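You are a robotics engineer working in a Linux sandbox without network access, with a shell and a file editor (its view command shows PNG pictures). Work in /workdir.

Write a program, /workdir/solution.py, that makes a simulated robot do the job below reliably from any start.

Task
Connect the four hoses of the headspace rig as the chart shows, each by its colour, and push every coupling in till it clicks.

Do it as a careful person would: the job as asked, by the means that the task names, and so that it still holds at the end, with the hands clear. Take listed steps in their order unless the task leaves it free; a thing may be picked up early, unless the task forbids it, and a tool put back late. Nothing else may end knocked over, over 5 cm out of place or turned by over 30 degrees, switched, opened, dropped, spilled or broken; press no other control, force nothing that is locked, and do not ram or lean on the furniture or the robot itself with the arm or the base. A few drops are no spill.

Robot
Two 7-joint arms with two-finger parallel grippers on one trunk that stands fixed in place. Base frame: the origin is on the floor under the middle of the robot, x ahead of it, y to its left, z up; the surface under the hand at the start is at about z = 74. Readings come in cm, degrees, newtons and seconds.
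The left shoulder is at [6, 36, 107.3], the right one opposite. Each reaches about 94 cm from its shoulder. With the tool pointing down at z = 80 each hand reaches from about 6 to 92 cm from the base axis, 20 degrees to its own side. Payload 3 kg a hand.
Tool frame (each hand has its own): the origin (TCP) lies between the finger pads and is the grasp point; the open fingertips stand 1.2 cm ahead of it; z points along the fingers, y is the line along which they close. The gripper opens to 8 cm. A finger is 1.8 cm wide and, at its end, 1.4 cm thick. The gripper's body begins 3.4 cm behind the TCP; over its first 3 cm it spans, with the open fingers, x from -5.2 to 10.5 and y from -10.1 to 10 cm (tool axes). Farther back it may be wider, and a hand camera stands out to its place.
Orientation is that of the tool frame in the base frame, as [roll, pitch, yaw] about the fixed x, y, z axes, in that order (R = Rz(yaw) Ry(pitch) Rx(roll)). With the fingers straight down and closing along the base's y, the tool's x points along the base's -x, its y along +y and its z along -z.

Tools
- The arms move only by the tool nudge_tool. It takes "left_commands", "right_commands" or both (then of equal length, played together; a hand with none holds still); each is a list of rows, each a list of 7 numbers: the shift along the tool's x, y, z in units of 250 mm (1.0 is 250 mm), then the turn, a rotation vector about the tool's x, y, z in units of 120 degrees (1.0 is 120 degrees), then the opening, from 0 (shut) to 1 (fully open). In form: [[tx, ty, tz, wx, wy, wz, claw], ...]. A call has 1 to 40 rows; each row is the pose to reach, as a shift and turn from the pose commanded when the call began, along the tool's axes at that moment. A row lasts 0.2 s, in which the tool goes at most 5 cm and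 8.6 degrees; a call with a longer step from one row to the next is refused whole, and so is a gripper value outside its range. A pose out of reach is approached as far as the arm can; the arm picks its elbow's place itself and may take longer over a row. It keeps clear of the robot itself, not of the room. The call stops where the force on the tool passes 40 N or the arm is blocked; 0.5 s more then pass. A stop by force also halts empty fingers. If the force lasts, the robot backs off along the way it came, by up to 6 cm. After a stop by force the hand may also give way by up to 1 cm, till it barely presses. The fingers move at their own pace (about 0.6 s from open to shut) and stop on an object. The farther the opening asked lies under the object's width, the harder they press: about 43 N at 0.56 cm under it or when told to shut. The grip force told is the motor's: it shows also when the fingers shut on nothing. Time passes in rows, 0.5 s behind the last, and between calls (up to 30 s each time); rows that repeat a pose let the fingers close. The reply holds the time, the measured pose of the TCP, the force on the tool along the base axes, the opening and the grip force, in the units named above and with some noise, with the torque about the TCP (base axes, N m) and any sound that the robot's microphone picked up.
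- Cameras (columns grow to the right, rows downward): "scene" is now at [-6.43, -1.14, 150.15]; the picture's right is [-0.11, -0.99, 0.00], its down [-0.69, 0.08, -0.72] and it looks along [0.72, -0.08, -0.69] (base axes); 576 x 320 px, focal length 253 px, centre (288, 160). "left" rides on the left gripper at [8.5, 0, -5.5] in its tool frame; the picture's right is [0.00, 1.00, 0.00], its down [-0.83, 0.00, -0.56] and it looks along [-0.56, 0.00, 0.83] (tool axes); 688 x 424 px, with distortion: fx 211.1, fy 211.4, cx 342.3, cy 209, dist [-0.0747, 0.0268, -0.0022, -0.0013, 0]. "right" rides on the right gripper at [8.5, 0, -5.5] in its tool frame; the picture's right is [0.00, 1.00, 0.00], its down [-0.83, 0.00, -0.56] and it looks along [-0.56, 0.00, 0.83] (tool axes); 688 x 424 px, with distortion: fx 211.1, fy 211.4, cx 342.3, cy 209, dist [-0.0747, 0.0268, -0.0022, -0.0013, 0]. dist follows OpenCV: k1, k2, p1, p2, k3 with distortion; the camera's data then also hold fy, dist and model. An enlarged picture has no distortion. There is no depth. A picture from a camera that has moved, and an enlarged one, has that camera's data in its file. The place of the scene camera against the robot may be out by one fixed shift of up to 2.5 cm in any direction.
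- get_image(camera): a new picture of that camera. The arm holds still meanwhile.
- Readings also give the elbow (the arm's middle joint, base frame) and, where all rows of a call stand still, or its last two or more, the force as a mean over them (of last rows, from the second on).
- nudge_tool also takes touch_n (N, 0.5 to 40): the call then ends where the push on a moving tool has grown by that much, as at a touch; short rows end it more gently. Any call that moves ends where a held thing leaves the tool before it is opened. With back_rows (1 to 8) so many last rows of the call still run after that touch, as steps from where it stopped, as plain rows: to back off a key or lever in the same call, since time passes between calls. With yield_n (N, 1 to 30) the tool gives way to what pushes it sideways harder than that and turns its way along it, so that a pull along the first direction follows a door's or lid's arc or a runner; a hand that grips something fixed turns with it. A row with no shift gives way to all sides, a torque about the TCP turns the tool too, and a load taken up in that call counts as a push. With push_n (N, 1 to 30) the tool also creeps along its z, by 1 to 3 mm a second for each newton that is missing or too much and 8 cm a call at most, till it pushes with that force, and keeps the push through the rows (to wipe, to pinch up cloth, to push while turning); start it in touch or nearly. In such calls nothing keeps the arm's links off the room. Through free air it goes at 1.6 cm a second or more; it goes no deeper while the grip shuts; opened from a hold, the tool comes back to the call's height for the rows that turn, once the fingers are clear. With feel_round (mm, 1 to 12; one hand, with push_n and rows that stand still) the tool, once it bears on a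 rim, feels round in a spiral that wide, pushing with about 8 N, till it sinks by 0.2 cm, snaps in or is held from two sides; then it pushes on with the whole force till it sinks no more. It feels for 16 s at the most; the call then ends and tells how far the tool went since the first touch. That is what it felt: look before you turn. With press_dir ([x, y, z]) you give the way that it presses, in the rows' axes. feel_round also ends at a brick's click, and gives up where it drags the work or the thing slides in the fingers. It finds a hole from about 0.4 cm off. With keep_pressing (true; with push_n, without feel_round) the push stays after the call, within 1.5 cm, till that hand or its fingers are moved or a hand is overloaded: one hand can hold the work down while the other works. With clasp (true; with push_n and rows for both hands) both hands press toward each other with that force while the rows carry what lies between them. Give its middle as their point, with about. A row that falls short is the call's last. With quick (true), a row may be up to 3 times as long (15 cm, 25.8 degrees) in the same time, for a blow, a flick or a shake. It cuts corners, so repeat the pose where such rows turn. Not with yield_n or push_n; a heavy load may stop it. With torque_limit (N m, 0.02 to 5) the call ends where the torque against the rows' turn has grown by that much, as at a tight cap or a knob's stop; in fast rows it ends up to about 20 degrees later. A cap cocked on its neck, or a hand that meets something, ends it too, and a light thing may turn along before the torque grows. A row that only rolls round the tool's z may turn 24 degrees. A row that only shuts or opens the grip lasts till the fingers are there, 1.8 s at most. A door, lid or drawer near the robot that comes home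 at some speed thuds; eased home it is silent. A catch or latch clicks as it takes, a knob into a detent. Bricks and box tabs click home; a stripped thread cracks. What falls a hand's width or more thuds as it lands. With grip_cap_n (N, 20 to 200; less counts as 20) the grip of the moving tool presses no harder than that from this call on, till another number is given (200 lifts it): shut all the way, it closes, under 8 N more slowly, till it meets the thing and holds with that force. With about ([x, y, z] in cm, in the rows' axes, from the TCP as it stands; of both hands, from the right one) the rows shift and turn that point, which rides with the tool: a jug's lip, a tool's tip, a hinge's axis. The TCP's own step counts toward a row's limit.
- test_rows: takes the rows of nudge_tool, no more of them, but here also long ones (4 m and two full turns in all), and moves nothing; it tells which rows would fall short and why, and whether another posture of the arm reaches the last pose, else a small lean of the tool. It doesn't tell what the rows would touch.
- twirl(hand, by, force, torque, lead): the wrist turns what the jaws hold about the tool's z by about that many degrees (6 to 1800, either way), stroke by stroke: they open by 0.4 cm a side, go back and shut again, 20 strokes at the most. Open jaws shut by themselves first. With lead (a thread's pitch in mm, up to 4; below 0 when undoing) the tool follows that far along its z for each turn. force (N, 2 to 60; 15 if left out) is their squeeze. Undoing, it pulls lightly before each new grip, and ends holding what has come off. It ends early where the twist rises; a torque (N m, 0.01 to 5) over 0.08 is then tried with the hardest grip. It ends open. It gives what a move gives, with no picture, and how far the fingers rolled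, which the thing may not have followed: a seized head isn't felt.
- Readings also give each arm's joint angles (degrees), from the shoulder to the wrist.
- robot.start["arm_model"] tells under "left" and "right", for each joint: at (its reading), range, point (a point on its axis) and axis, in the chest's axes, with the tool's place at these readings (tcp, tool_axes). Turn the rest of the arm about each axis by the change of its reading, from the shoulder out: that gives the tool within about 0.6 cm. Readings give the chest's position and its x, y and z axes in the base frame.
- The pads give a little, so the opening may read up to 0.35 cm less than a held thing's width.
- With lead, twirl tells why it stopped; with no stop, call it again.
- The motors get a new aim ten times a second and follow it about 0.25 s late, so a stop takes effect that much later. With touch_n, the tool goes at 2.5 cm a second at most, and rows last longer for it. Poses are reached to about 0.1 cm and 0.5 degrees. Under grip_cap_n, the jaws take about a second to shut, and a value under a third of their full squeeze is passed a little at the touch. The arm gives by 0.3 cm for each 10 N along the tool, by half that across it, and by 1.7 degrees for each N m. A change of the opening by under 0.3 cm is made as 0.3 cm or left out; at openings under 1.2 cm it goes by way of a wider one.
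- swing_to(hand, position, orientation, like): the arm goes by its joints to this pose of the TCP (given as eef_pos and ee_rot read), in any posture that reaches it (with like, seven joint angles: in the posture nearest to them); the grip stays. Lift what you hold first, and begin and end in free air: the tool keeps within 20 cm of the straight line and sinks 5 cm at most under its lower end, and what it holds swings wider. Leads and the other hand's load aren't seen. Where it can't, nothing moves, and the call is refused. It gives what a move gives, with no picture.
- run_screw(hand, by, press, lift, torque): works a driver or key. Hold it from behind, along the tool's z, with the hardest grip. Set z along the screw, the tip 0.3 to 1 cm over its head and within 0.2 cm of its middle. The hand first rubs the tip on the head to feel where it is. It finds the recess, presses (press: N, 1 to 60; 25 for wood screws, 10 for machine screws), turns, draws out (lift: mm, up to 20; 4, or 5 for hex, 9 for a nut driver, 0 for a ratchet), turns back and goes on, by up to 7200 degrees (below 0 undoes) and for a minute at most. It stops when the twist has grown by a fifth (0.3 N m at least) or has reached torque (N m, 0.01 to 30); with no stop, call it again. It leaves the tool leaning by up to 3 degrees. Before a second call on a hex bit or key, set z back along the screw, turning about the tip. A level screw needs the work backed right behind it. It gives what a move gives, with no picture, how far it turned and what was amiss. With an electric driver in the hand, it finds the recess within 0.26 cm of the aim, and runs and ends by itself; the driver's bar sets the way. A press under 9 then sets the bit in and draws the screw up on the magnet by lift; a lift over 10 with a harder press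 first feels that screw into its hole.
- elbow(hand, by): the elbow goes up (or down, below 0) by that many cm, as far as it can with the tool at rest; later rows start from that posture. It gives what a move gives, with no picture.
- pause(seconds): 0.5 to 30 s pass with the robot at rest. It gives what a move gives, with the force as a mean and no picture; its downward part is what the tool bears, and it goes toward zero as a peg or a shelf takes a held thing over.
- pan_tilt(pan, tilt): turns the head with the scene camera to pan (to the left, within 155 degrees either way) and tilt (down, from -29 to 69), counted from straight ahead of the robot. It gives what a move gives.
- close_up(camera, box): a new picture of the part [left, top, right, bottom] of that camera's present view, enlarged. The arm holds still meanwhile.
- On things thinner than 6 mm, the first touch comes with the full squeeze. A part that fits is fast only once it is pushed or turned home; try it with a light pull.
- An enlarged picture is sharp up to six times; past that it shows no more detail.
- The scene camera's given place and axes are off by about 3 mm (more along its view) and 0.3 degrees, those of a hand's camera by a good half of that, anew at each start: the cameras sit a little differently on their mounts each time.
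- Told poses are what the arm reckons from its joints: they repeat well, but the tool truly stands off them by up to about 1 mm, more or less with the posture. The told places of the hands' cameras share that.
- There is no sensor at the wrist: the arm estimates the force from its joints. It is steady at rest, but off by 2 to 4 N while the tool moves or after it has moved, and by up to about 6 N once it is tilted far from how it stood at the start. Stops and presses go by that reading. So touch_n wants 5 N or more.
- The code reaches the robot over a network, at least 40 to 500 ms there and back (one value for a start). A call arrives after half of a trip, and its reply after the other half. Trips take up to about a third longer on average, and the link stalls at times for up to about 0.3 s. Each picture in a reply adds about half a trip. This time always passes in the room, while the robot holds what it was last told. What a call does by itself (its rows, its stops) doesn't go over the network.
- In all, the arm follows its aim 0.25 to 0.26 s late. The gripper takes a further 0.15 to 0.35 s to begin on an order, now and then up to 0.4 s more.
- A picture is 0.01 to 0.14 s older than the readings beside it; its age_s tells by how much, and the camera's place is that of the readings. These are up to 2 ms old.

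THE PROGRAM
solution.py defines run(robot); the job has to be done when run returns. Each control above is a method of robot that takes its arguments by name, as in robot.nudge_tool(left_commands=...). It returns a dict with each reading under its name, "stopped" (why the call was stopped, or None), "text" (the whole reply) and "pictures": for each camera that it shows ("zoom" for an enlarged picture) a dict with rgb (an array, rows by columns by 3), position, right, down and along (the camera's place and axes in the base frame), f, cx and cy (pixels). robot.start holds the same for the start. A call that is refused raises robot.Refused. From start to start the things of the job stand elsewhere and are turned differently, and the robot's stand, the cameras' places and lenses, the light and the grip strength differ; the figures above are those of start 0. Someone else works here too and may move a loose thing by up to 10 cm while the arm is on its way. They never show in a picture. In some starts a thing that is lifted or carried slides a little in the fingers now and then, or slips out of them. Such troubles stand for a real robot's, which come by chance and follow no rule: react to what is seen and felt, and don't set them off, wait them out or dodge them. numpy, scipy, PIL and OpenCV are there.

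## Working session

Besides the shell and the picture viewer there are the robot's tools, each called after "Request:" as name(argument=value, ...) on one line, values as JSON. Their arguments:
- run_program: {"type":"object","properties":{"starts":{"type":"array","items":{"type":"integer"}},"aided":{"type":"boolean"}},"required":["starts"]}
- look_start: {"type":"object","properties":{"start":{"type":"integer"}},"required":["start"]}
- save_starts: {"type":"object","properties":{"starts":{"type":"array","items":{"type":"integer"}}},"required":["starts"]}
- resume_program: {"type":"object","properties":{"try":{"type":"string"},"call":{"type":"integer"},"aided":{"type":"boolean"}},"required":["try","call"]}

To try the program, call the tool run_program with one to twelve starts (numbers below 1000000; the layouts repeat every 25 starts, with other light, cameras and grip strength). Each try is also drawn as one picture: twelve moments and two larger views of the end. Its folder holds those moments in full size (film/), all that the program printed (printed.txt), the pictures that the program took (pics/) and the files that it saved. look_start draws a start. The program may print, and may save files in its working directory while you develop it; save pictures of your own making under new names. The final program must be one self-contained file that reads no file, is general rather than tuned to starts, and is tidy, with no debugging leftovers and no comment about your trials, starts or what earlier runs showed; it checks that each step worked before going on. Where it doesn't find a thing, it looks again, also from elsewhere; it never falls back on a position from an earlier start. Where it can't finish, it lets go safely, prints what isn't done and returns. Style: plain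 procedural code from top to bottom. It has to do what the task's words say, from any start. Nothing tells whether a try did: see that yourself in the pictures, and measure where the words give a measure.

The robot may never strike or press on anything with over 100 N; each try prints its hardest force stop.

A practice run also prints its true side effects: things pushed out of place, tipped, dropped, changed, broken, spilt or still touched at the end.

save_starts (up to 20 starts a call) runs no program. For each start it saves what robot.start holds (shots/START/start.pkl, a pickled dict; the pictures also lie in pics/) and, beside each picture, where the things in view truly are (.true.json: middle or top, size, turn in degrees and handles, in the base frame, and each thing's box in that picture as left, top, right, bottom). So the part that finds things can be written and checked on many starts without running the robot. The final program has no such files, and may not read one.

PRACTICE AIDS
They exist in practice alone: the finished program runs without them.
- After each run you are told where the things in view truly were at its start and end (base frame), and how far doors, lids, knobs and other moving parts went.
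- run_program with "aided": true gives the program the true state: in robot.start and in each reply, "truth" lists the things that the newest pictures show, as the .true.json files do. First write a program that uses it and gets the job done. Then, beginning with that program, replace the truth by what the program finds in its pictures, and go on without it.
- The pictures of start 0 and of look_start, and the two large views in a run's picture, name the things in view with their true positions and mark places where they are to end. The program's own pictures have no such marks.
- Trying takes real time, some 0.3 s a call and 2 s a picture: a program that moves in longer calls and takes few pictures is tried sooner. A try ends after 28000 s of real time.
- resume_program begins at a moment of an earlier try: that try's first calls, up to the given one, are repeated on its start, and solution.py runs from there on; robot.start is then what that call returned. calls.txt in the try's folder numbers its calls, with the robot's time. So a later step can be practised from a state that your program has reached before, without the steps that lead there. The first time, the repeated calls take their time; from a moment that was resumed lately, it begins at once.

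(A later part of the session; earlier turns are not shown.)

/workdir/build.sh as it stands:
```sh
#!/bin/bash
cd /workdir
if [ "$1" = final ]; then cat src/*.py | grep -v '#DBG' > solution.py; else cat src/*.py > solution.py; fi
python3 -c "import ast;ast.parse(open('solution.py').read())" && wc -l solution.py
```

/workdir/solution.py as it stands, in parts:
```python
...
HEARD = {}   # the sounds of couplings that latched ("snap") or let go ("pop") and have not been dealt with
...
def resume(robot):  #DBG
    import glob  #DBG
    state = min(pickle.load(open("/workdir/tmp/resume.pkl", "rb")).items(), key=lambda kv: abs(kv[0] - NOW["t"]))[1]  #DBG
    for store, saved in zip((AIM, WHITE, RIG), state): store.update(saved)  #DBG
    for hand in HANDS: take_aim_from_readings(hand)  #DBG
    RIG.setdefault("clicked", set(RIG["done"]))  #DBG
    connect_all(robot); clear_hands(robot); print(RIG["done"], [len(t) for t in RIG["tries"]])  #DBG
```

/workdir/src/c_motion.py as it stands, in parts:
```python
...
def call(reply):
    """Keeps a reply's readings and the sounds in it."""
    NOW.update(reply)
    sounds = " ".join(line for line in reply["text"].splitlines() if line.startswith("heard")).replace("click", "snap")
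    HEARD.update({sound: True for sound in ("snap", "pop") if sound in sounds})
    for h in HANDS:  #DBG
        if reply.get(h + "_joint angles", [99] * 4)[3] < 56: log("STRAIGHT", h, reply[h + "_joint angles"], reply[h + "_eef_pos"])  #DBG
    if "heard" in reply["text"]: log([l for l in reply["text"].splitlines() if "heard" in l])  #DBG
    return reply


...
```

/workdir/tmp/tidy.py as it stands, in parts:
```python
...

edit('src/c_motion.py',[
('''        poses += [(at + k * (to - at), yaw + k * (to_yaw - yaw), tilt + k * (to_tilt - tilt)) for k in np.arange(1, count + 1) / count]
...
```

View /workdir/tmp/m.png

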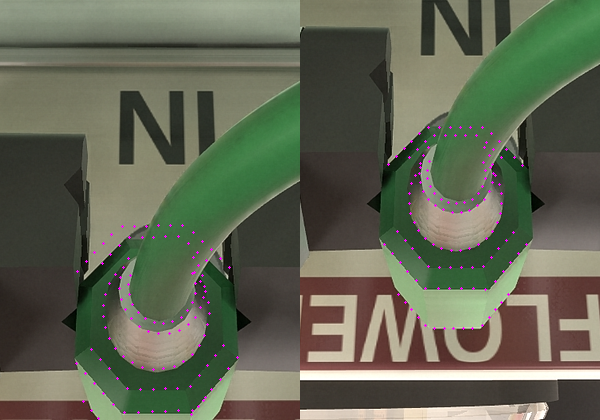

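Request:
run_program(starts=[176,177,179,181,183,184,185,186,191,192,194,197], aided=true)

```text
start 176: the program ran to its end; ended at 554 s after 318 calls; force stops 0; side effects: none; picture: runs/039_start176/film.png
truly, at the start (base frame, cm): blue hose middle [52.4, -5.2, 74.4]; blue hose coupling middle [65.1, -7.3, 74.7], turned -122.0 degrees; blue hose coupling middle [59.8, -15.8, 74.7], turned -122.0 degrees; green hose middle [55.7, 29.4, 74.4]; green hose coupling middle [68.3, 31.9, 74.7], turned -102.0 degrees; green hose coupling middle [66.3, 22.1, 74.7], turned -102.0 degrees; yellow hose middle [57.3, 14.9, 74.4]; yellow hose coupling middle [70.1, 13.3, 74.7], turned -120.0 degrees; yellow hose coupling middle [65.1, 4.7, 74.7], turned -120.0 degrees; red hose middle [54.9, -38.0, 74.4]; red hose coupling middle [63.8, -28.6, 74.7], turned -66.0 degrees; red hose coupling middle [67.8, -37.8, 74.7], turned -66.0 degrees
truly, at the end (base frame, cm): blue hose middle [63.9, 14.3, 75.9]; blue hose coupling middle [74.3, 25.2, 78.1], turned -88.0 degrees; blue hose coupling middle [74.4, 10.0, 78.2], turned -89.0 degrees; green hose middle [64.1, 10.1, 76.1]; green hose coupling middle [74.3, 19.7, 78.1], turned -90.0 degrees; green hose coupling middle [74.3, -1.7, 78.2], turned -90.0 degrees; yellow hose middle [63.5, -18.0, 76.4]; yellow hose coupling middle [74.4, -7.3, 78.2], turned -90.0 degrees; yellow hose coupling middle [74.4, -28.7, 78.2], turned -91.0 degrees; red hose middle [62.9, -26.5, 76.0]; red hose coupling middle [74.4, -19.0, 78.2], turned -90.0 degrees; red hose coupling middle [74.3, -34.3, 78.1], turned -90.0 degrees; leather sleeve middle [55.0, -57.5, 75.8], turned -90.0 degrees; gold shoulder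 plate middle [52.0, -65.5, 74.6], turned -90.0 degrees; square flacon middle [65.0, -56.5, 78.5], turned -90.0 degrees; blue neck insert middle [61.0, -65.5, 74.7], turned -90.0 degrees
All four hoses are connected; every coupling clicked home and bore a light pull.
tries [1, 1, 1, 3, 1, 1, 1, 1]

start 177: the program ran to its end; ended at 605 s after 316 calls; force stops 0; side effects: none; picture: runs/039_start177/film.png
truly, at the start (base frame, cm): blue hose middle [52.7, -17.9, 74.4]; blue hose coupling middle [65.5, -19.3, 74.7], turned -119.0 degrees; blue hose coupling middle [60.6, -28.1, 74.7], turned -119.0 degrees; green hose middle [58.3, 14.5, 74.4]; green hose coupling middle [71.0, 16.1, 74.7], turned -105.0 degrees; green hose coupling middle [68.3, 6.5, 74.7], turned -105.0 degrees; yellow hose middle [52.2, -1.0, 74.4]; yellow hose coupling middle [65.0, -1.9, 74.7], turned -117.0 degrees; yellow hose coupling middle [60.5, -10.8, 74.7], turned -117.0 degrees; red hose middle [46.2, -32.8, 74.4]; red hose coupling middle [58.9, -34.7, 74.7], turned -121.0 degrees; red hose coupling middle [53.7, -43.2, 74.7], turned -121.0 degrees
truly, at the end (base frame, cm): blue hose middle [63.0, 7.5, 76.1]; blue hose coupling middle [74.4, 15.3, 78.2], turned -89.0 degrees; blue hose coupling middle [74.4, 0.0, 78.2], turned -91.0 degrees; green hose middle [63.5, -0.9, 76.4]; green hose coupling middle [74.4, 9.7, 78.2], turned -89.0 degrees; green hose coupling middle [74.4, -11.7, 78.2], turned -91.0 degrees; yellow hose middle [63.5, -27.9, 76.3]; yellow hose coupling middle [74.4, -17.3, 78.1], turned -90.0 degrees; yellow hose coupling middle [74.3, -38.7, 78.1], turned -91.0 degrees; red hose middle [62.9, -36.4, 76.0]; red hose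 coupling middle [74.4, -29.0, 78.2], turned -90.0 degrees; red hose coupling middle [74.3, -44.3, 78.1], turned -91.0 degrees; leather sleeve middle [55.0, -67.5, 75.8], turned -90.0 degrees; square flacon middle [65.0, -66.5, 78.5], turned -90.0 degrees; gold shoulder plate middle [52.0, -75.5, 74.6], turned -90.0 degrees; blue neck insert middle [61.0, -75.5, 74.7], turned -90.0 degrees
All four hoses are connected; every coupling clicked home and bore a light pull.
tries [1, 1, 1, 2, 1, 1, 2, 1]

start 179: the program ran to its end; ended at 588 s after 288 calls; force stops 0; side effects: none; picture: runs/039_start179/film.png
truly, at the start (base frame, cm): blue hose middle [57.7, -4.4, 74.4]; blue hose coupling middle [69.9, -1.2, 74.7], turned -101.0 degrees; blue hose coupling middle [69.0, -11.2, 74.7], turned -99.0 degrees; green hose middle [49.7, 11.3, 74.4]; green hose coupling middle [59.6, 19.6, 74.7], turned -73.0 degrees; green hose coupling middle [62.5, 10.0, 74.7], turned -73.0 degrees; yellow hose middle [53.4, -5.2, 74.5]; yellow hose coupling middle [66.5, -8.4, 74.7], turned -121.0 degrees; yellow hose coupling middle [61.1, -13.1, 74.7], turned -108.0 degrees; red hose middle [56.2, -40.2, 74.4]; red hose coupling middle [64.1, -30.0, 74.7], turned -60.0 degrees; red hose coupling middle [69.0, -38.7, 74.7], turned -60.0 degrees
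truly, at the end (base frame, cm): blue hose middle [64.6, 7.9, 76.5]; blue hose coupling middle [74.3, 20.1, 78.2], turned -86.0 degrees; blue hose coupling middle [74.3, 4.9, 78.1], turned -87.0 degrees; green hose middle [63.7, 5.1, 76.3]; green hose coupling middle [74.4, 14.7, 78.2], turned -90.0 degrees; green hose coupling middle [74.3, -6.6, 78.2], turned -92.0 degrees; yellow hose middle [63.5, -22.9, 76.3]; yellow hose coupling middle [74.2, -12.3, 78.3], turned -89.0 degrees; yellow hose coupling middle [74.3, -33.6, 78.2], turned -92.0 degrees; red hose middle [62.9, -31.5, 76.1]; red hose coupling middle [74.4, -24.0, 78.2], turned -90.0 degrees; red hose coupling middle [74.3, -39.3, 78.2], turned -91.0 degrees; leather sleeve middle [55.0, -62.5, 75.8], turned -90.0 degrees; square flacon middle [65.0, -61.5, 78.5], turned -90.0 degrees; gold shoulder plate middle [52.0, -70.5, 74.6], turned -90.0 degrees; blue neck insert middle [61.0, -70.5, 74.7], turned -90.0 degrees
All four hoses are connected; every coupling clicked home and bore a light pull.
tries [1, 1, 2, 1, 1, 1, 1, 1]

start 181: the program ran to its end; ended at 680 s after 337 calls; force stops 0; side effects: none; picture: runs/039_start181/film.png
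truly, at the start (base frame, cm): blue hose middle [57.3, -22.4, 74.4]; blue hose coupling middle [69.5, -18.2, 74.7], turned -93.0 degrees; blue hose coupling middle [68.9, -28.2, 74.7], turned -93.0 degrees; green hose middle [48.7, 12.9, 74.4]; green hose coupling middle [61.2, 15.9, 74.7], turned -99.0 degrees; green hose coupling middle [59.6, 6.0, 74.7], turned -99.0 degrees; yellow hose middle [53.4, -8.4, 74.4]; yellow hose coupling middle [63.5, -0.4, 74.7], turned -74.0 degrees; yellow hose coupling middle [66.2, -10.0, 74.7], turned -74.0 degrees; red hose middle [52.3, -48.1, 74.4]; red hose coupling middle [61.6, -39.1, 74.7], turned -69.0 degrees; red hose coupling middle [65.2, -48.5, 74.7], turned -69.0 degrees
truly, at the end (base frame, cm): blue hose middle [63.2, 6.2, 76.3]; blue hose coupling middle [74.3, 15.3, 78.2], turned -89.0 degrees; blue hose coupling middle [74.4, 0.0, 78.2], turned -89.0 degrees; green hose middle [64.7, 2.0, 76.4]; green hose coupling middle [74.3, 9.6, 78.1], turned -89.0 degrees; green hose coupling middle [74.3, -11.6, 78.2], turned -93.0 degrees; yellow hose middle [63.5, -27.9, 76.4]; yellow hose coupling middle [74.3, -17.3, 78.2], turned -90.0 degrees; yellow hose coupling middle [74.3, -38.7, 78.2], turned -91.0 degrees; red hose middle [63.0, -36.6, 76.2]; red hose coupling middle [74.4, -29.0, 78.2], turned -90.0 degrees; red hose coupling middle [74.4, -44.3, 78.2], turned -90.0 degrees; leather sleeve middle [55.0, -67.5, 75.8], turned -90.0 degrees; square flacon middle [65.0, -66.5, 78.5], turned -90.0 degrees; gold shoulder plate middle [52.0, -75.5, 74.6], turned -90.0 degrees; blue neck insert middle [61.0, -75.5, 74.7], turned -90.0 degrees
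All four hoses are connected; every coupling clicked home and bore a light pull.
tries [4, 1, 1, 1, 1, 1, 1, 1]

start 183: the program ran to its end; ended at 520 s after 268 calls; force stops 0; side effects: none; picture: runs/039_start183/film.png
truly, at the start (base frame, cm): blue hose middle [58.4, -16.8, 74.4]; blue hose coupling middle [65.2, -5.9, 74.7], turned -55.0 degrees; blue hose coupling middle [70.9, -14.1, 74.7], turned -54.0 degrees; green hose middle [54.4, 21.5, 74.4]; green hose coupling middle [63.4, 30.7, 74.7], turned -67.0 degrees; green hose coupling middle [67.3, 21.5, 74.7], turned -67.0 degrees; yellow hose middle [54.1, 4.6, 74.4]; yellow hose coupling middle [66.1, 9.3, 74.7], turned -92.0 degrees; yellow hose coupling middle [65.7, -0.7, 74.7], turned -92.0 degrees; red hose middle [56.0, -27.6, 74.5]; red hose coupling middle [68.0, -24.4, 74.8], turned -96.0 degrees; red hose coupling middle [67.7, -31.8, 74.7], turned -89.0 degrees
truly, at the end (base frame, cm): blue hose middle [62.9, 17.5, 76.1]; blue hose coupling middle [74.3, 25.2, 78.2], turned -88.0 degrees; blue hose coupling middle [74.3, 10.0, 78.2], turned -90.0 degrees; green hose middle [63.6, 9.2, 76.3]; green hose coupling middle [74.3, 19.7, 78.2], turned -90.0 degrees; green hose coupling middle [74.4, -1.7, 78.2], turned -91.0 degrees; yellow hose middle [63.5, -17.9, 76.4]; yellow hose coupling middle [74.4, -7.3, 78.2], turned -90.0 degrees; yellow hose coupling middle [74.3, -28.7, 78.1], turned -91.0 degrees; red hose middle [62.9, -26.6, 76.1]; red hose coupling middle [74.4, -19.0, 78.2], turned -89.0 degrees; red hose coupling middle [74.4, -34.3, 78.2], turned -90.0 degrees; leather sleeve middle [55.0, -57.5, 75.8], turned -90.0 degrees; gold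 shoulder plate middle [52.0, -65.5, 74.6], turned -90.0 degrees; square flacon middle [65.0, -56.5, 78.5], turned -90.0 degrees; blue neck insert middle [61.0, -65.5, 74.7], turned -90.0 degrees
All four hoses are connected; every coupling clicked home and bore a light pull.
tries [1, 1, 1, 1, 1, 1, 1, 1]

start 184: the program ran to its end; ended at 523 s after 267 calls; force stops 0; side effects: none; picture: runs/039_start184/film.png
truly, at the start (base frame, cm): blue hose middle [54.2, -2.5, 74.4]; blue hose coupling middle [66.9, -5.0, 74.7], turned -126.0 degrees; blue hose coupling middle [61.3, -12.9, 74.7], turned -119.0 degrees; green hose middle [54.3, 24.3, 74.4]; green hose coupling middle [66.0, 29.7, 74.7], turned -88.0 degrees; green hose coupling middle [66.3, 19.7, 74.7], turned -88.0 degrees; yellow hose middle [52.6, 0.3, 74.5]; yellow hose coupling middle [60.4, 10.1, 74.7], turned -59.0 degrees; yellow hose coupling middle [64.4, 3.9, 74.8], turned -51.0 degrees; red hose middle [53.0, -22.7, 74.4]; red hose coupling middle [65.7, -24.4, 74.7], turned -120.0 degrees; red hose coupling middle [60.7, -33.1, 74.7], turned -120.0 degrees
truly, at the end (base frame, cm): blue hose middle [63.1, 22.6, 75.8]; blue hose coupling middle [74.3, 30.3, 78.1], turned -90.0 degrees; blue hose coupling middle [74.4, 15.0, 78.2], turned -91.0 degrees; green hose middle [65.2, 14.4, 77.0]; green hose coupling middle [74.3, 3.3, 78.1], turned -90.0 degrees; green hose coupling middle [74.3, 24.6, 78.2], turned -88.0 degrees; yellow hose middle [63.9, -12.7, 77.3]; yellow hose coupling middle [74.3, -2.3, 78.1], turned -111.0 degrees; yellow hose coupling middle [74.3, -23.7, 78.2], turned 89.0 degrees; red hose middle [62.9, -21.7, 76.2]; red hose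 coupling middle [74.4, -14.0, 78.2], turned -90.0 degrees; red hose coupling middle [74.3, -29.3, 78.2], turned -90.0 degrees; leather sleeve middle [55.0, -52.5, 75.8], turned -90.0 degrees; gold shoulder plate middle [52.0, -60.5, 74.6], turned -90.0 degrees; square flacon middle [65.0, -51.5, 78.5], turned -90.0 degrees; blue neck insert middle [61.0, -60.5, 74.7], turned -90.0 degrees
All four hoses are connected; every coupling clicked home and bore a light pull.
tries [1, 1, 1, 1, 1, 1, 1, 1]

start 185: the program ran to its end; ended at 568 s after 300 calls; force stops 0; side effects: none; picture: runs/039_start185/film.png
truly, at the start (base frame, cm): blue hose middle [51.2, -16.3, 74.6]; blue hose coupling middle [62.3, -11.1, 74.8], turned -88.0 degrees; blue hose coupling middle [63.8, -19.6, 74.8], turned -86.0 degrees; green hose middle [51.3, 28.1, 74.4]; green hose coupling middle [64.1, 29.4, 74.7], turned -107.0 degrees; green hose coupling middle [61.1, 19.8, 74.7], turned -107.0 degrees; yellow hose middle [57.1, 9.0, 74.4]; yellow hose coupling middle [69.8, 7.0, 74.7], turned -122.0 degrees; yellow hose coupling middle [64.5, -1.5, 74.7], turned -122.0 degrees; red hose middle [58.1, -17.0, 74.4]; red hose coupling middle [70.6, -19.9, 74.7], turned -126.0 degrees; red hose coupling middle [64.8, -28.0, 74.7], turned -124.0 degrees
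truly, at the end (base frame, cm): blue hose middle [65.5, 20.0, 76.9]; blue hose coupling middle [74.4, 25.2, 78.2], turned 91.0 degrees; blue hose coupling middle [74.4, 10.0, 78.2], turned -91.0 degrees; green hose middle [63.5, 9.3, 77.1]; green hose coupling middle [74.4, 19.7, 78.2], turned -89.0 degrees; green hose coupling middle [74.4, -1.7, 78.2], turned -90.0 degrees; yellow hose middle [63.5, -18.0, 76.4]; yellow hose coupling middle [74.4, -7.3, 78.2], turned -90.0 degrees; yellow hose coupling middle [74.3, -28.7, 78.1], turned -91.0 degrees; red hose middle [62.9, -26.6, 76.1]; red hose coupling middle [74.3, -19.0, 78.2], turned -90.0 degrees; red hose coupling middle [74.4, -34.3, 78.2], turned -90.0 degrees; leather sleeve middle [55.0, -57.5, 75.8], turned -90.0 degrees; gold shoulder plate middle [52.0, -65.5, 74.6], turned -90.0 degrees; square flacon middle [65.0, -56.5, 78.5], turned -90.0 degrees; blue neck insert middle [61.0, -65.5, 74.7], turned -90.0 degrees
All four hoses are connected; every coupling clicked home and bore a light pull.
tries [1, 1, 1, 2, 1, 1, 1, 1]

start 186: the program ran to its end; ended at 455 s after 269 calls; force stops 0; side effects: none; picture: runs/039_start186/film.png
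truly, at the start (base frame, cm): blue hose middle [49.3, -4.5, 74.5]; blue hose coupling middle [61.6, -1.1, 74.7], turned -97.0 degrees; blue hose coupling middle [60.4, -11.1, 74.8], turned -98.0 degrees; green hose middle [51.0, 22.0, 74.4]; green hose coupling middle [63.5, 24.9, 74.7], turned -100.0 degrees; green hose coupling middle [61.8, 15.0, 74.7], turned -100.0 degrees; yellow hose middle [58.9, -9.9, 74.4]; yellow hose coupling middle [71.7, -8.2, 74.7], turned -105.0 degrees; yellow hose coupling middle [69.0, -17.9, 74.7], turned -105.0 degrees; red hose middle [50.4, -34.3, 74.4]; red hose coupling middle [63.2, -32.5, 74.7], turned -105.0 degrees; red hose coupling middle [60.6, -42.2, 74.7], turned -105.0 degrees
truly, at the end (base frame, cm): blue hose middle [63.0, 12.1, 76.1]; blue hose coupling middle [74.4, 20.3, 78.2], turned -89.0 degrees; blue hose coupling middle [74.3, 5.0, 78.2], turned -89.0 degrees; green hose middle [63.6, 4.1, 76.4]; green hose coupling middle [74.4, 14.7, 78.2], turned -90.0 degrees; green hose coupling middle [74.4, -6.7, 78.2], turned -90.0 degrees; yellow hose middle [63.7, -23.1, 76.8]; yellow hose coupling middle [74.4, -12.3, 78.2], turned -90.0 degrees; yellow hose coupling middle [74.3, -33.7, 78.2], turned -90.0 degrees; red hose middle [62.9, -31.6, 76.2]; red hose coupling middle [74.4, -24.0, 78.2], turned -90.0 degrees; red hose coupling middle [74.4, -39.3, 78.2], turned -91.0 degrees; leather sleeve middle [55.0, -62.5, 75.8], turned -90.0 degrees; square flacon middle [65.0, -61.5, 78.5], turned -90.0 degrees; gold shoulder plate middle [52.0, -70.5, 74.6], turned -90.0 degrees; blue neck insert middle [61.0, -70.5, 74.7], turned -90.0 degrees
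All four hoses are connected; every coupling clicked home and bore a light pull.
tries [1, 1, 1, 1, 1, 1, 1, 1]

start 191: the program ran to its end; ended at 661 s after 302 calls; force stops 0; side effects: none; picture: runs/039_start191/film.png
truly, at the start (base frame, cm): blue hose middle [57.5, -10.1, 74.6]; blue hose coupling middle [64.5, 1.2, 74.7], turned -54.0 degrees; blue hose coupling middle [69.4, -7.0, 74.8], turned -50.0 degrees; green hose middle [58.8, 30.2, 74.4]; green hose coupling middle [70.2, 36.2, 74.7], turned -85.0 degrees; green hose coupling middle [71.1, 26.2, 74.7], turned -85.0 degrees; yellow hose middle [56.3, 17.7, 74.4]; yellow hose coupling middle [69.1, 19.4, 74.7], turned -105.0 degrees; yellow hose coupling middle [66.4, 9.7, 74.7], turned -105.0 degrees; red hose middle [58.2, -21.6, 74.6]; red hose coupling middle [70.8, -20.2, 74.7], turned -106.0 degrees; red hose coupling middle [68.3, -29.7, 74.7], turned -105.0 degrees; square flacon middle [65.0, -46.5, 78.5], turned -90.0 degrees; dip tube pump middle [72.0, -54.5, 79.8], turned -90.0 degrees; leather sleeve middle [55.0, -47.5, 75.8], turned -90.0 degrees
truly, at the end (base frame, cm): blue hose middle [63.1, 26.2, 76.3]; blue hose coupling middle [74.3, 35.2, 78.1], turned -87.0 degrees; blue hose coupling middle [74.3, 20.0, 78.2], turned -90.0 degrees; green hose middle [64.5, 18.9, 77.5]; green hose coupling middle [74.3, 8.3, 78.2], turned -90.0 degrees; green hose coupling middle [74.4, 29.7, 78.2], turned -89.0 degrees; yellow hose middle [63.5, -7.9, 76.5]; yellow hose coupling middle [74.3, 2.7, 78.2], turned -90.0 degrees; yellow hose coupling middle [74.4, -18.7, 78.2], turned -91.0 degrees; red hose middle [63.1, -15.8, 76.2]; red hose coupling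 middle [74.3, -9.0, 78.2], turned -90.0 degrees; red hose coupling middle [74.3, -24.3, 78.2], turned -90.0 degrees; gold shoulder plate middle [52.0, -55.5, 74.6], turned -90.0 degrees; leather sleeve middle [55.0, -47.5, 75.8], turned -90.0 degrees; blue neck insert middle [61.0, -55.5, 74.7], turned -90.0 degrees; square flacon middle [65.0, -46.5, 78.5], turned -90.0 degrees
All four hoses are connected; every coupling clicked home and bore a light pull.
tries [1, 1, 1, 2, 1, 1, 1, 1]

start 192: the program ran to its end; ended at 522 s after 299 calls; force stops 0; side effects: none; picture: runs/039_start192/film.png
truly, at the start (base frame, cm): blue hose middle [54.8, -18.7, 74.4]; blue hose coupling middle [66.3, -12.9, 74.7], turned -86.0 degrees; blue hose coupling middle [67.0, -22.9, 74.7], turned -86.0 degrees; green hose middle [46.9, 17.7, 74.4]; green hose coupling middle [59.7, 18.8, 74.7], turned -108.0 degrees; green hose coupling middle [56.7, 9.3, 74.7], turned -108.0 degrees; yellow hose middle [54.9, -2.1, 74.4]; yellow hose coupling middle [65.0, 5.7, 74.7], turned -75.0 degrees; yellow hose coupling middle [67.6, -3.9, 74.7], turned -75.0 degrees; red hose middle [58.7, -41.1, 74.4]; red hose coupling middle [69.4, -33.9, 74.7], turned -79.0 degrees; red hose coupling middle [71.3, -43.7, 74.7], turned -79.0 degrees; square flacon middle [65.0, -61.5, 78.5], turned -90.0 degrees; leather sleeve middle [55.0, -62.5, 75.8], turned -90.0 degrees
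truly, at the end (base frame, cm): blue hose middle [62.9, 12.8, 76.0]; blue hose coupling middle [74.4, 20.3, 78.2], turned -89.0 degrees; blue hose coupling middle [74.3, 5.1, 78.1], turned -92.0 degrees; green hose middle [69.9, 0.6, 76.8]; green hose coupling middle [74.3, -6.7, 78.2], turned -90.0 degrees; green hose coupling middle [74.3, 14.6, 78.2], turned -88.0 degrees; yellow hose middle [63.5, -22.9, 76.5]; yellow hose coupling middle [74.4, -12.3, 78.2], turned -90.0 degrees; yellow hose coupling middle [74.4, -33.7, 78.2], turned -91.0 degrees; red hose middle [62.9, -31.6, 76.2]; red hose coupling middle [74.4, -24.0, 78.2], turned -90.0 degrees; red hose coupling middle [74.3, -39.3, 78.2], turned -90.0 degrees; leather sleeve middle [55.0, -62.5, 75.8], turned -90.0 degrees; square flacon middle [65.0, -61.5, 78.5], turned -90.0 degrees; gold shoulder plate middle [52.0, -70.5, 74.6], turned -90.0 degrees; blue neck insert middle [61.0, -70.5, 74.7], turned -90.0 degrees
All four hoses are connected; every coupling clicked home and bore a light pull.
tries [1, 1, 1, 2, 1, 1, 1, 1]

start 194: the program ran to its end; ended at 605 s after 294 calls; force stops 0; side effects: none; picture: runs/039_start194/film.png
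truly, at the start (base frame, cm): blue hose middle [53.7, -22.3, 74.4]; blue hose coupling middle [62.2, -12.6, 74.7], turned -64.0 degrees; blue hose coupling middle [66.6, -21.6, 74.7], turned -64.0 degrees; green hose middle [51.8, 24.1, 74.4]; green hose coupling middle [64.6, 25.4, 74.7], turned -107.0 degrees; green hose coupling middle [61.6, 15.8, 74.7], turned -107.0 degrees; yellow hose middle [54.0, 3.8, 74.4]; yellow hose coupling middle [66.8, 3.5, 74.7], turned -114.0 degrees; yellow hose coupling middle [62.7, -5.7, 74.7], turned -114.0 degrees; red hose middle [56.2, -38.5, 74.4]; red hose coupling middle [65.2, -29.3, 74.7], turned -67.0 degrees; red hose coupling middle [69.1, -38.5, 74.7], turned -67.0 degrees; square flacon middle [65.0, -56.5, 78.5], turned -90.0 degrees; leather sleeve middle [55.0, -57.5, 75.8], turned -90.0 degrees; dip tube pump middle [72.0, -64.5, 79.8], turned -90.0 degrees
truly, at the end (base frame, cm): blue hose middle [63.0, 18.3, 76.2]; blue hose coupling middle [74.4, 25.3, 78.2], turned -90.0 degrees; blue hose coupling middle [74.4, 10.0, 78.2], turned -90.0 degrees; green hose middle [63.6, 9.0, 76.0]; green hose coupling middle [74.4, 19.6, 78.2], turned -89.0 degrees; green hose coupling middle [74.3, -1.7, 78.1], turned -91.0 degrees; yellow hose middle [63.5, -17.9, 76.5]; yellow hose coupling middle [74.3, -7.3, 78.2], turned -90.0 degrees; yellow hose coupling middle [74.3, -28.7, 78.2], turned -91.0 degrees; red hose middle [62.9, -26.6, 76.1]; red hose coupling middle [74.3, -19.0, 78.2], turned -89.0 degrees; red hose coupling middle [74.4, -34.3, 78.2], turned -90.0 degrees; leather sleeve middle [55.0, -57.5, 75.8], turned -90.0 degrees; gold shoulder plate middle [52.0, -65.5, 74.6], turned -90.0 degrees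; square flacon middle [65.0, -56.5, 78.5], turned -90.0 degrees; blue neck insert middle [61.0, -65.5, 74.7], turned -90.0 degrees
All four hoses are connected; every coupling clicked home and bore a light pull.
tries [1, 1, 2, 1, 1, 1, 1, 1]

start 197: the program ran to its end; ended at 529 s after 292 calls; force stops 0; side effects: none; picture: runs/039_start197/film.png
truly, at the start (base frame, cm): blue hose middle [59.1, -3.8, 74.4]; blue hose coupling middle [69.9, 3.3, 74.7], turned -79.0 degrees; blue hose coupling middle [71.6, -6.6, 74.7], turned -80.0 degrees; green hose middle [48.4, 25.2, 74.4]; green hose coupling middle [61.0, 27.8, 74.7], turned -101.0 degrees; green hose coupling middle [59.1, 18.0, 74.7], turned -101.0 degrees; yellow hose middle [57.8, 1.8, 74.5]; yellow hose coupling middle [69.4, 8.6, 74.7], turned -82.0 degrees; yellow hose coupling middle [69.6, -1.5, 74.7], turned -79.0 degrees; red hose middle [45.3, -25.0, 74.4]; red hose coupling middle [54.4, -16.0, 74.7], turned -68.0 degrees; red hose coupling middle [58.2, -25.2, 74.7], turned -68.0 degrees; square flacon middle [65.0, -56.5, 78.5], turned -90.0 degrees; leather sleeve middle [55.0, -57.5, 75.8], turned -90.0 degrees; dip tube pump middle [72.0, -64.5, 79.8], turned -90.0 degrees
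truly, at the end (base frame, cm): blue hose middle [63.0, 17.6, 76.2]; blue hose coupling middle [74.4, 25.3, 78.2], turned -90.0 degrees; blue hose coupling middle [74.3, 10.0, 78.2], turned -90.0 degrees; green hose middle [63.6, 9.0, 76.1]; green hose coupling middle [74.4, 19.6, 78.2], turned -89.0 degrees; green hose coupling middle [74.4, -1.7, 78.2], turned -91.0 degrees; yellow hose middle [63.5, -17.9, 76.5]; yellow hose coupling middle [74.4, -7.3, 78.2], turned -90.0 degrees; yellow hose coupling middle [74.3, -28.7, 78.2], turned -91.0 degrees; red hose middle [62.9, -26.6, 76.1]; red hose coupling middle [74.4, -19.0, 78.2], turned -90.0 degrees; red hose coupling middle [74.3, -34.3, 78.2], turned -91.0 degrees; leather sleeve middle [55.0, -57.5, 75.8], turned -90.0 degrees; gold shoulder plate middle [52.0, -65.5, 74.6], turned -90.0 degrees; square flacon middle [65.0, -56.5, 78.5], turned -90.0 degrees; blue neck insert middle [61.0, -65.5, 74.7], turned -90.0 degrees
All four hoses are connected; every coupling clicked home and bore a light pull.
tries [1, 1, 1, 1, 2, 1, 1, 1]
```

```bash
cd /workdir; for d in runs/039_start*; do echo "$d done $(grep -c DONE $d/log.txt) stuck $(grep -c STUCK $d/log.txt) hooked $(grep -c HOOKED $d/log.txt) pop $(grep -c 'heard.*pop' $d/log.txt) thud $(grep -c 'heard.*thud' $d/log.txt) short $(grep -c SHORT $d/log.txt) swing $(grep -c SWING $d/log.txt) stops $(grep -c ' STOP ' $d/log.txt)"; done
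```

```text
runs/039_start176 done 8 stuck 0 hooked 0 pop 0 thud 0 short 0 swing 0 stops 1
runs/039_start177 done 8 stuck 0 hooked 0 pop 0 thud 1 short 0 swing 0 stops 1
runs/039_start179 done 8 stuck 0 hooked 0 pop 0 thud 0 short 0 swing 0 stops 1
runs/039_start181 done 8 stuck 0 hooked 0 pop 0 thud 0 short 0 swing 0 stops 2
runs/039_start183 done 8 stuck 0 hooked 0 pop 0 thud 0 short 0 swing 0 stops 0
runs/039_start184 done 8 stuck 0 hooked 0 pop 0 thud 0 short 0 swing 0 stops 1
runs/039_start185 done 8 stuck 0 hooked 0 pop 0 thud 0 short 0 swing 0 stops 0
runs/039_start186 done 8 stuck 0 hooked 0 pop 0 thud 0 short 0 swing 0 stops 0
runs/039_start191 done 8 stuck 0 hooked 0 pop 0 thud 0 short 0 swing 0 stops 0
runs/039_start192 done 8 stuck 0 hooked 0 pop 0 thud 0 short 0 swing 0 stops 1
runs/039_start194 done 8 stuck 0 hooked 0 pop 0 thud 0 short 0 swing 0 stops 0
runs/039_start197 done 8 stuck 0 hooked 0 pop 0 thud 0 short 0 swing 0 stops 0
```

```bash
cd /workdir && grep -B9 -A2 "thud" runs/039_start177/log.txt | grep -v seats | cut -c1-170; f=$(ls runs/039_start184/pics/*_zoom.png | sort -t/ -k4 -n | tail -2); python3 - $f <<'E'
import sys
from PIL import Image
ims=[Image.open(f).convert('RGB') for f in sys.argv[1:]]
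W=Image.new('RGB',(ims[0].width*2,ims[0].height))
for i,im in enumerate(ims): W.paste(im.rotate(180),(i*im.width,0))
W.save('/workdir/tmp/m.png')
E
```

```text
 269.3 order ['y6', 'y4', 'g1'] [1, 0, 1, 0, 0, 1, 0, 1]
 277.4 inspect yellow [ 63.2  -10.43  74.76 -21.08  -0.72] [([65.1, -1.9, 74.7], -27.0, 90), ([63.3, -10.3, 74.7], -21.0, 90)]
 277.4 options port 6 plug(1.1,y-21,f4.6,10.0) lift(0.0,y-21,f4.6,6.0) lift(4.0,y-20,f4.5,5.6)
 277.4 try port 6 plug 1.1 [ 62.22 -10.05  75.6 ] -21
 277.4 hand right True
 282.7 port right 6 [ 76.   -38.82  78.19] [ 75.74 -38.82  78.25]
 286.5   sight [ 63.03 -10.32  74.88 -21.43   1.07] 0.84 0.19
 286.5 above [ 63.03 -10.32  74.88 -21.43   1.07] 0.84
 292.1 grip 1.4 [ 62.29 -10.05  75.6 ] [ 0.  -0.6 -1.3]
 298.4 ['heard: thud']
 298.4 STOP right stopped in row 8 (right hand): the held thing left the tool; the commanded pose is now the measured one [ 63.61 -17.54  82.54] aim [ 70.09 -38.66  79.01
```

View /workdir/tmp/m.png

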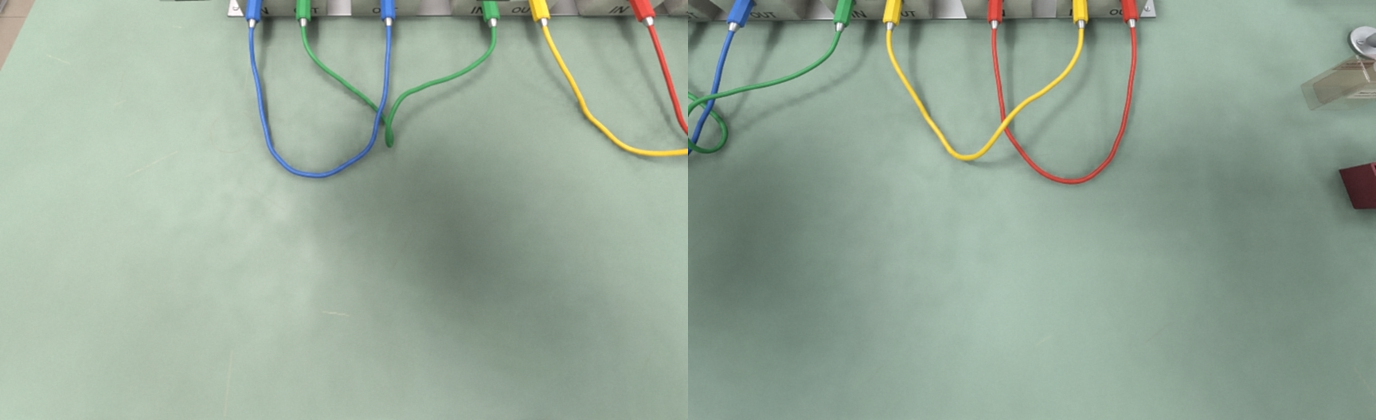

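```bash
cd /workdir && python3 - <<'E'
def sub(path, old, new):
    s=open(path).read()
    assert s.count(old)==1, (path, old, s.count(old))
    open(path,'w').write(s.replace(old,new))
sub('src/c_motion.py','''    HEARD.update({sound: True for sound in ("snap", "pop") if sound in sounds})
''','''    HEARD.update({sound: True for sound in ("snap", "pop") if sound in sounds})
    if "left the tool" in str(reply.get("stopped")):
        print("A hose slipped out of the fingers.")
    elif "thud" in sounds:
        print("Something was heard to fall.")
''')
sub('src/c_motion.py','"""Keeps a reply\'s readings and the sounds in it."""','"""Keeps a reply\'s readings and the sounds in it, and reports a slip or a fall."""')
E
./build.sh final && awk 'length>130' solution.py | cut -c1-150; grep -n "log(\|dump(\|DBG\|open(\|truth\|pickle" solution.py; python3 -m pyflakes solution.py 2>/dev/null; python3 - <<'E'
import ast,re
s=open('/workdir/solution.py').read()
t=ast.parse(s)
for n in t.body:
    names=[n.name] if isinstance(n,ast.FunctionDef) else [x.id for tg in getattr(n,'targets',[]) for x in ast.walk(tg) if isinstance(x,ast.Name)]
    for k in names:
        if len(re.findall(r'\b'+k+r'\b',s))<2: print('unused',k)
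E
cp solution.py tmp/final_v6.py; rm -rf tmp/src_v6; cp -r src tmp/src_v6; sed -n '/^def held_state/,/^# -* the job/p' solution.py | head -150
```

```text
1358 solution.py
269:    shade = cv2.GaussianBlur(np.log(rgb.astype(np.float32) + 12), (0, 0), blur)
def held_state(robot, hand, colour):
    """The held coupling's state, counted from the TCP of a hand with no yaw and the usual tilt.
    One that is partly hidden is taken to sit as it was gripped. None if no coupling of this colour is seen."""
    if not holds_body(hand):
        return None
    position, axes = measured(hand)
    level = frame(0, TILT) @ axes.T
    fits = []
    for height in (-GRIP_UP, 0.4):
        middle = np.array([GRIP_BACK, 0, height])
        pic = zoom_on(robot, hand, position + level.T @ middle, 2.4)
        pic.update(position=level @ (pic["position"] - position), **{k: level @ pic[k] for k in ("right", "down", "along")})
        state, score = fit_held(pic, colour, height)
        if score > 0.25 and held_colour(pic, middle) == colour:
            fits.append((score, state if score > 0.36 else np.array([GRIP_BACK, 0, -GRIP_UP, 0, 0])))
        if score > 0.45 and state[2] < -0.2:
            break
    return max(fits, key=lambda fit: fit[0])[1] if fits else None


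def push_pose(hand, port, held):
    """Where the hand is and how it leans when the coupling that it holds is home in this port.
    None if it would then reach too far over the rig, or the coupling would be too far from level."""
    nose = held[:3] + (BODY_HALF + NOSE) * heading(*held[3:5])
    seat = RIG["close"].get((hand, port), RIG["ports"][port]) + NOSE * RIG["in"]
    level = TILT - held[4]
    for extra, allowed in ((0, 1.1), (2, 1.1), (4, 1.25 + min(0.25 * (len(RIG["tries"][port]) - 1), 0.75))):
        tilt = min(level + extra, 38.0)
        home = seat - frame(RIG["yaw"], tilt) @ frame(0, TILT).T @ nose
        overhang = 5.2 * np.cos(np.radians(tilt)) - 4.2 * np.sin(np.radians(tilt)) - depth_of(home)
        if overhang < allowed and depth_of(home) > 1.5 and level < tilt + 8:
            return home, tilt
    return None


def carry_ways(at, yaw, home):
    """From above a place on the table to the front of a port, high enough to pass over plugged hoses."""
    start = np.r_[at[:2], CARRY_Z]
    over = np.r_[(home - 6.0 * RIG["in"])[:2], CARRY_Z]
    ways = [(start, yaw, TILT), (over, RIG["yaw"], TILT), (home - 3.0 * RIG["in"], RIG["yaw"], TILT)]
    if abs(yaw - RIG["yaw"]) > 25:
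        lane = start + (over - start) * min(0.5, 6 / np.linalg.norm(over - start))
        lane = lane - max(0.0, (12 if abs(yaw - RIG["yaw"]) < 75 else 15) - depth_of(lane)) * RIG["in"]
        ways[1:1] = [(start - max(0.0, depth_of(lane) - depth_of(start)) * RIG["in"], yaw, TILT),
                     (lane, RIG["yaw"] + np.clip(yaw - RIG["yaw"], -20, 20), TILT)]
    return ways


def push_home(robot, hand, port, home, tilt, entered):
    """Pushes along the port's axis in small steps, giving way sideways, till it clicks.
    Unless the nose has entered already, the push ends early where it meets the hard face instead of the port."""
    inward = RIG["in"]
    rest, touch, depth, push = force(hand), None, -0.5, 0.0
    HEARD.pop("snap", None)
    while depth < 4 and depth_of(measured(hand)[0]) > 1.5 and "snap" not in HEARD and holds_body(hand):
        went = move(robot, hand, [(home + depth * inward + SAG * push * UP, RIG["yaw"], tilt)], step=0.2, loaded=True)
        load = force(hand) - rest
        push, gone = -load @ inward, (measured(hand)[0] - home) @ inward
        on_face = not entered and touch and push > touch[0] + 10 and gone < touch[1] + 0.06
        if on_face or not went or np.linalg.norm(force(hand)) > 37:
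            break
        touch = touch or ((push, gone) if push > 4 else None)
        sideways = load + push * inward
        home = home + 0.02 * sideways * max(0.0, 1 - 1.5 / (np.linalg.norm(sideways) + 1e-6))
        depth += 0.35 if push < 20 else 0.2 if push < 29 else 0.1
    if "snap" in HEARD:
        RIG["clicked"].add(port)


def leave_in(robot, hand, port, pull):
    """Draws the hand back by `pull`. If the coupling stays, it is let go, and is done only if it has clicked.
    False if it follows the hand, which then takes it right out."""
    start = measured(hand)[0]
    move(robot, hand, [(start - pull * RIG["in"], RIG["yaw"], AIM[hand]["tilt"])], step=0.4, loaded=True)
    if holds_body(hand) and (start - measured(hand)[0]) @ RIG["in"] < 0.1 + 0.2 * pull:
        let_go(robot, hand)
        RIG["done"] |= RIG["clicked"] & {port}
        return True
    shift(robot, hand, -2.2 * RIG["in"], step=0.5, touch_n=15.0)
    HEARD.pop("pop", None)
    return False


def insert(robot, hand, port):
    """Pushes the held coupling into the port in front of it, aiming a little differently after each miss.
    True if it stays there; one that sticks without a click is left for a fresh grip."""
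    for aside, above in ((0, 0), (0, 0), (0, 0.25), (0, -0.25), (0.25, 0), (-0.25, 0)):
        RIG["clicked"].discard(port)
        held = held_state(robot, hand, RIG["colours"][port])
        pose = None if held is None else push_pose(hand, port, held)
        if pose is None:
            return False
        home, tilt = pose[0] + aside * RIG["side"] + above * UP, pose[1]
        move(robot, hand, [(home - (NOSE + 0.5) * RIG["in"], RIG["yaw"], tilt)], step=0.5, touch_n=8.0)
        push_home(robot, hand, port, home, tilt, entered=False)
        if leave_in(robot, hand, port, 0.3):
            return True
    return False


def usual_home(port):
    return RIG["ports"][port] - (BODY_HALF + GRIP_BACK) * RIG["in"] + GRIP_UP * UP


def plug(robot, scene, end, grasp, port):
    """Takes a coupling to its port and plugs it, or else lays it where that will be easier. True if anything was tried."""
    home = usual_home(port)
    ways = approach(grasp) + carry_ways(grasp["at"], grasp["yaw"], home) + [(home + RIG["in"], RIG["yaw"], TILT)]
    hand = choose_hand(robot, ways)
    if hand is None or not measure_port(robot, hand, port):
        return move_aside(robot, scene, end, grasp, port)
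    if take(robot, hand, end, grasp):
        draw_out(robot, hand, end, grasp, port)
        carried = move(robot, hand, carry_ways(AIM[hand]["at"], grasp["yaw"], home), step=2.0, turn=6.0, touch_n=CARRY_N)
        grasp["snagged"] = holds_body(hand) and not carried
        if not (carried and insert(robot, hand, port)):
            lay_aside(robot, hand, scene, port, grasp)
    return True


def press_in(robot, scene, port):
    """Grips a coupling that sits in its port and pushes it home. One that gives no click is drawn out and plugged anew."""
    grasp = dict(at=usual_home(port) - 0.4 * RIG["in"], yaw=RIG["yaw"], tilt=TILT, twist=0.0, back=GRIP_BACK, use="press")
    RIG["tries"][port].append(grasp)
    hand = choose_hand(robot, approach(grasp))
    if hand is None or not move(robot, hand, approach(grasp)[:-1], opening=3.2):
        return
    close_on(robot, hand, grasp["at"] - 0.2 * UP, grasp["yaw"], TILT)
    if not holds_body(hand):
        let_go(robot, hand)
        return
    push_home(robot, hand, port, measured(hand)[0] + 0.8 * RIG["in"], TILT, entered=True)
    if not (leave_in(robot, hand, port, 0.3 if port in RIG["clicked"] else 1.0) or insert(robot, hand, port)):
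        lay_aside(robot, hand, scene, port, dict(grasp, at=np.r_[grasp["at"][:2], TABLE + BODY_R + GRIP_UP]))


# ---------------------------------------------------------------- the job
```

```bash
cd /workdir && ./build.sh && cp tmp/r152.pkl tmp/resume.pkl && sed -i 's/^    RIG.setdefault("clicked", set(RIG\["done"\]))  #DBG/    RIG.setdefault("clicked", set(RIG["done"])); HEARD["pop"] = True/' solution.py && grep -c 'HEARD\["pop"\] = True' solution.py
```

```text
1416 solution.py
1
```

Request:
resume_program(try="032_start152", call=336, aided=true)

```text
start 152: the program ran to its end; ended at 1053 s after 216 calls; force stops 3, the hardest at 40 N; side effects: none; picture: runs/040_start152/film.png
truly, at the start (base frame, cm): blue hose middle [52.7, -17.9, 74.4]; blue hose coupling middle [65.5, -19.3, 74.7], turned -119.0 degrees; blue hose coupling middle [60.6, -28.1, 74.7], turned -119.0 degrees; green hose middle [58.3, 14.5, 74.4]; green hose coupling middle [71.0, 16.1, 74.7], turned -105.0 degrees; green hose coupling middle [68.3, 6.5, 74.7], turned -105.0 degrees; yellow hose middle [52.2, -1.0, 74.4]; yellow hose coupling middle [65.0, -1.9, 74.7], turned -117.0 degrees; yellow hose coupling middle [60.5, -10.8, 74.7], turned -117.0 degrees; red hose middle [46.2, -32.8, 74.4]; red hose coupling middle [58.9, -34.7, 74.7], turned -121.0 degrees; red hose coupling middle [53.7, -43.2, 74.7], turned -121.0 degrees
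truly, at the end (base frame, cm): blue hose middle [63.0, 7.8, 76.2]; blue hose coupling middle [74.4, 15.3, 78.2], turned -90.0 degrees; blue hose coupling middle [74.4, 0.0, 78.2], turned -90.0 degrees; green hose middle [64.1, -1.2, 77.3]; green hose coupling middle [74.3, -11.7, 78.2], turned -89.0 degrees; green hose coupling middle [74.4, 9.7, 78.2], turned -90.0 degrees; yellow hose middle [63.5, -27.9, 76.4]; yellow hose coupling middle [74.4, -17.3, 78.2], turned -90.0 degrees; yellow hose coupling middle [74.4, -38.7, 78.2], turned -90.0 degrees; red hose middle [62.9, -36.5, 76.1]; red hose coupling middle [74.4, -29.0, 78.1], turned -90.0 degrees; red hose coupling middle [74.4, -44.3, 78.2], turned -90.0 degrees; leather sleeve middle [55.0, -67.5, 75.8], turned -90.0 degrees; square flacon middle [65.0, -66.5, 78.5], turned -90.0 degrees; gold shoulder plate middle [52.0, -75.5, 74.6], turned -90.0 degrees; blue neck insert middle [61.0, -75.5, 74.7], turned -90.0 degrees
{0, 1, 2, 3, 4, 5, 6, 7} [2, 2, 3, 3, 2, 2, 2, 2]
```

```bash
cd /workdir && grep "hanging\|DONE\|STUCK\|STOP\|heard\|grip\|pull\|HOOK" $(ls -d runs/*_start152 | tail -1)/log.txt | cut -c1-130; ./build.sh final; cmp solution.py tmp/final_v6.py
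```

```text
 682.6 hanging [0, 1, 2, 3, 4, 5, 6, 7]
 695.9 grip 1.39 [72.6  15.23 78.66] [ 0.8 -1.5  1.2]
 707.3 STOP left stopped in row 1 (left hand): the force on the tool passed its limit at 40 N (the readings are from after the sto
 708.2   pull 0.3 0.00 [ 6.  -2.5  1.4]
 719.9 DONE 0
 724.4 hanging [1, 2, 3, 4, 5, 6, 7]
 739.2 grip 1.41 [72.62  9.58 78.62] [1.2 1.  0.5]
 749.7 STOP left stopped in row 1 (left hand): the force on the tool passed its limit at 40 N (the readings are from after the sto
 750.7   pull 0.3 0.00 [ 6.  -0.8  1. ]
 762.5 DONE 1
 767.0 hanging [2, 3, 4, 5, 6, 7]
 784.7 grip 1.41 [72.46 -0.04 78.66] [-0.8  0.7  1.4]
 797.2   pull 0.3 0.02 [5.3 1.7 1. ]
 809.1 DONE 2
 815.4 hanging [3, 4, 5, 6, 7]
 831.6 grip 1.45 [ 72.52 -11.71  78.7 ] [-2.1  1.3  1.4]
 841.4   pull 1.0 1.00 [-0.4  2.2  0. ]
 851.7 ['heard: snap']
 853.1   pull 0.3 -0.09 [ 6.   1.6 -3.8]
 864.8 DONE 3
 870.5 hanging [4, 5, 6, 7]
 885.8 grip 1.41 [ 72.51 -17.26  78.65] [-0.2  2.3  0. ]
 895.2   pull 0.3 -0.00 [7.3 4.3 0.3]
 907.1 DONE 4
 912.8 hanging [5, 6, 7]
 928.1 grip 1.41 [ 72.42 -28.88  78.64] [-0.7 -2.3  1.5]
 937.3   pull 0.3 0.01 [ 7.  -2.6 -0.5]
 949.4 DONE 5
 954.9 hanging [6, 7]
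 970.7 grip 1.41 [ 72.39 -38.54  78.66] [-1.8 -0.4  0. ]
 983.0   pull 0.3 0.03 [ 5.  -1.3  1.4]
 994.9 DONE 6
1000.6 hanging [7]
1015.5 grip 1.41 [ 72.32 -44.08  78.65] [-1.  -5.4  0.8]
1026.3 STOP right stopped in row 1 (right hand): the force on the tool passed its limit at 40 N (the readings are from after the s
1027.3   pull 0.3 -0.00 [ 5.1  0.3 -0.2]
1039.0 DONE 7
1358 solution.py
```

```bash
cd /workdir && cmp solution.py tmp/final_v6.py && wc -l solution.py && grep -n "DBG\|truth\|open(" solution.py | head
```

```text
1358 solution.py
```

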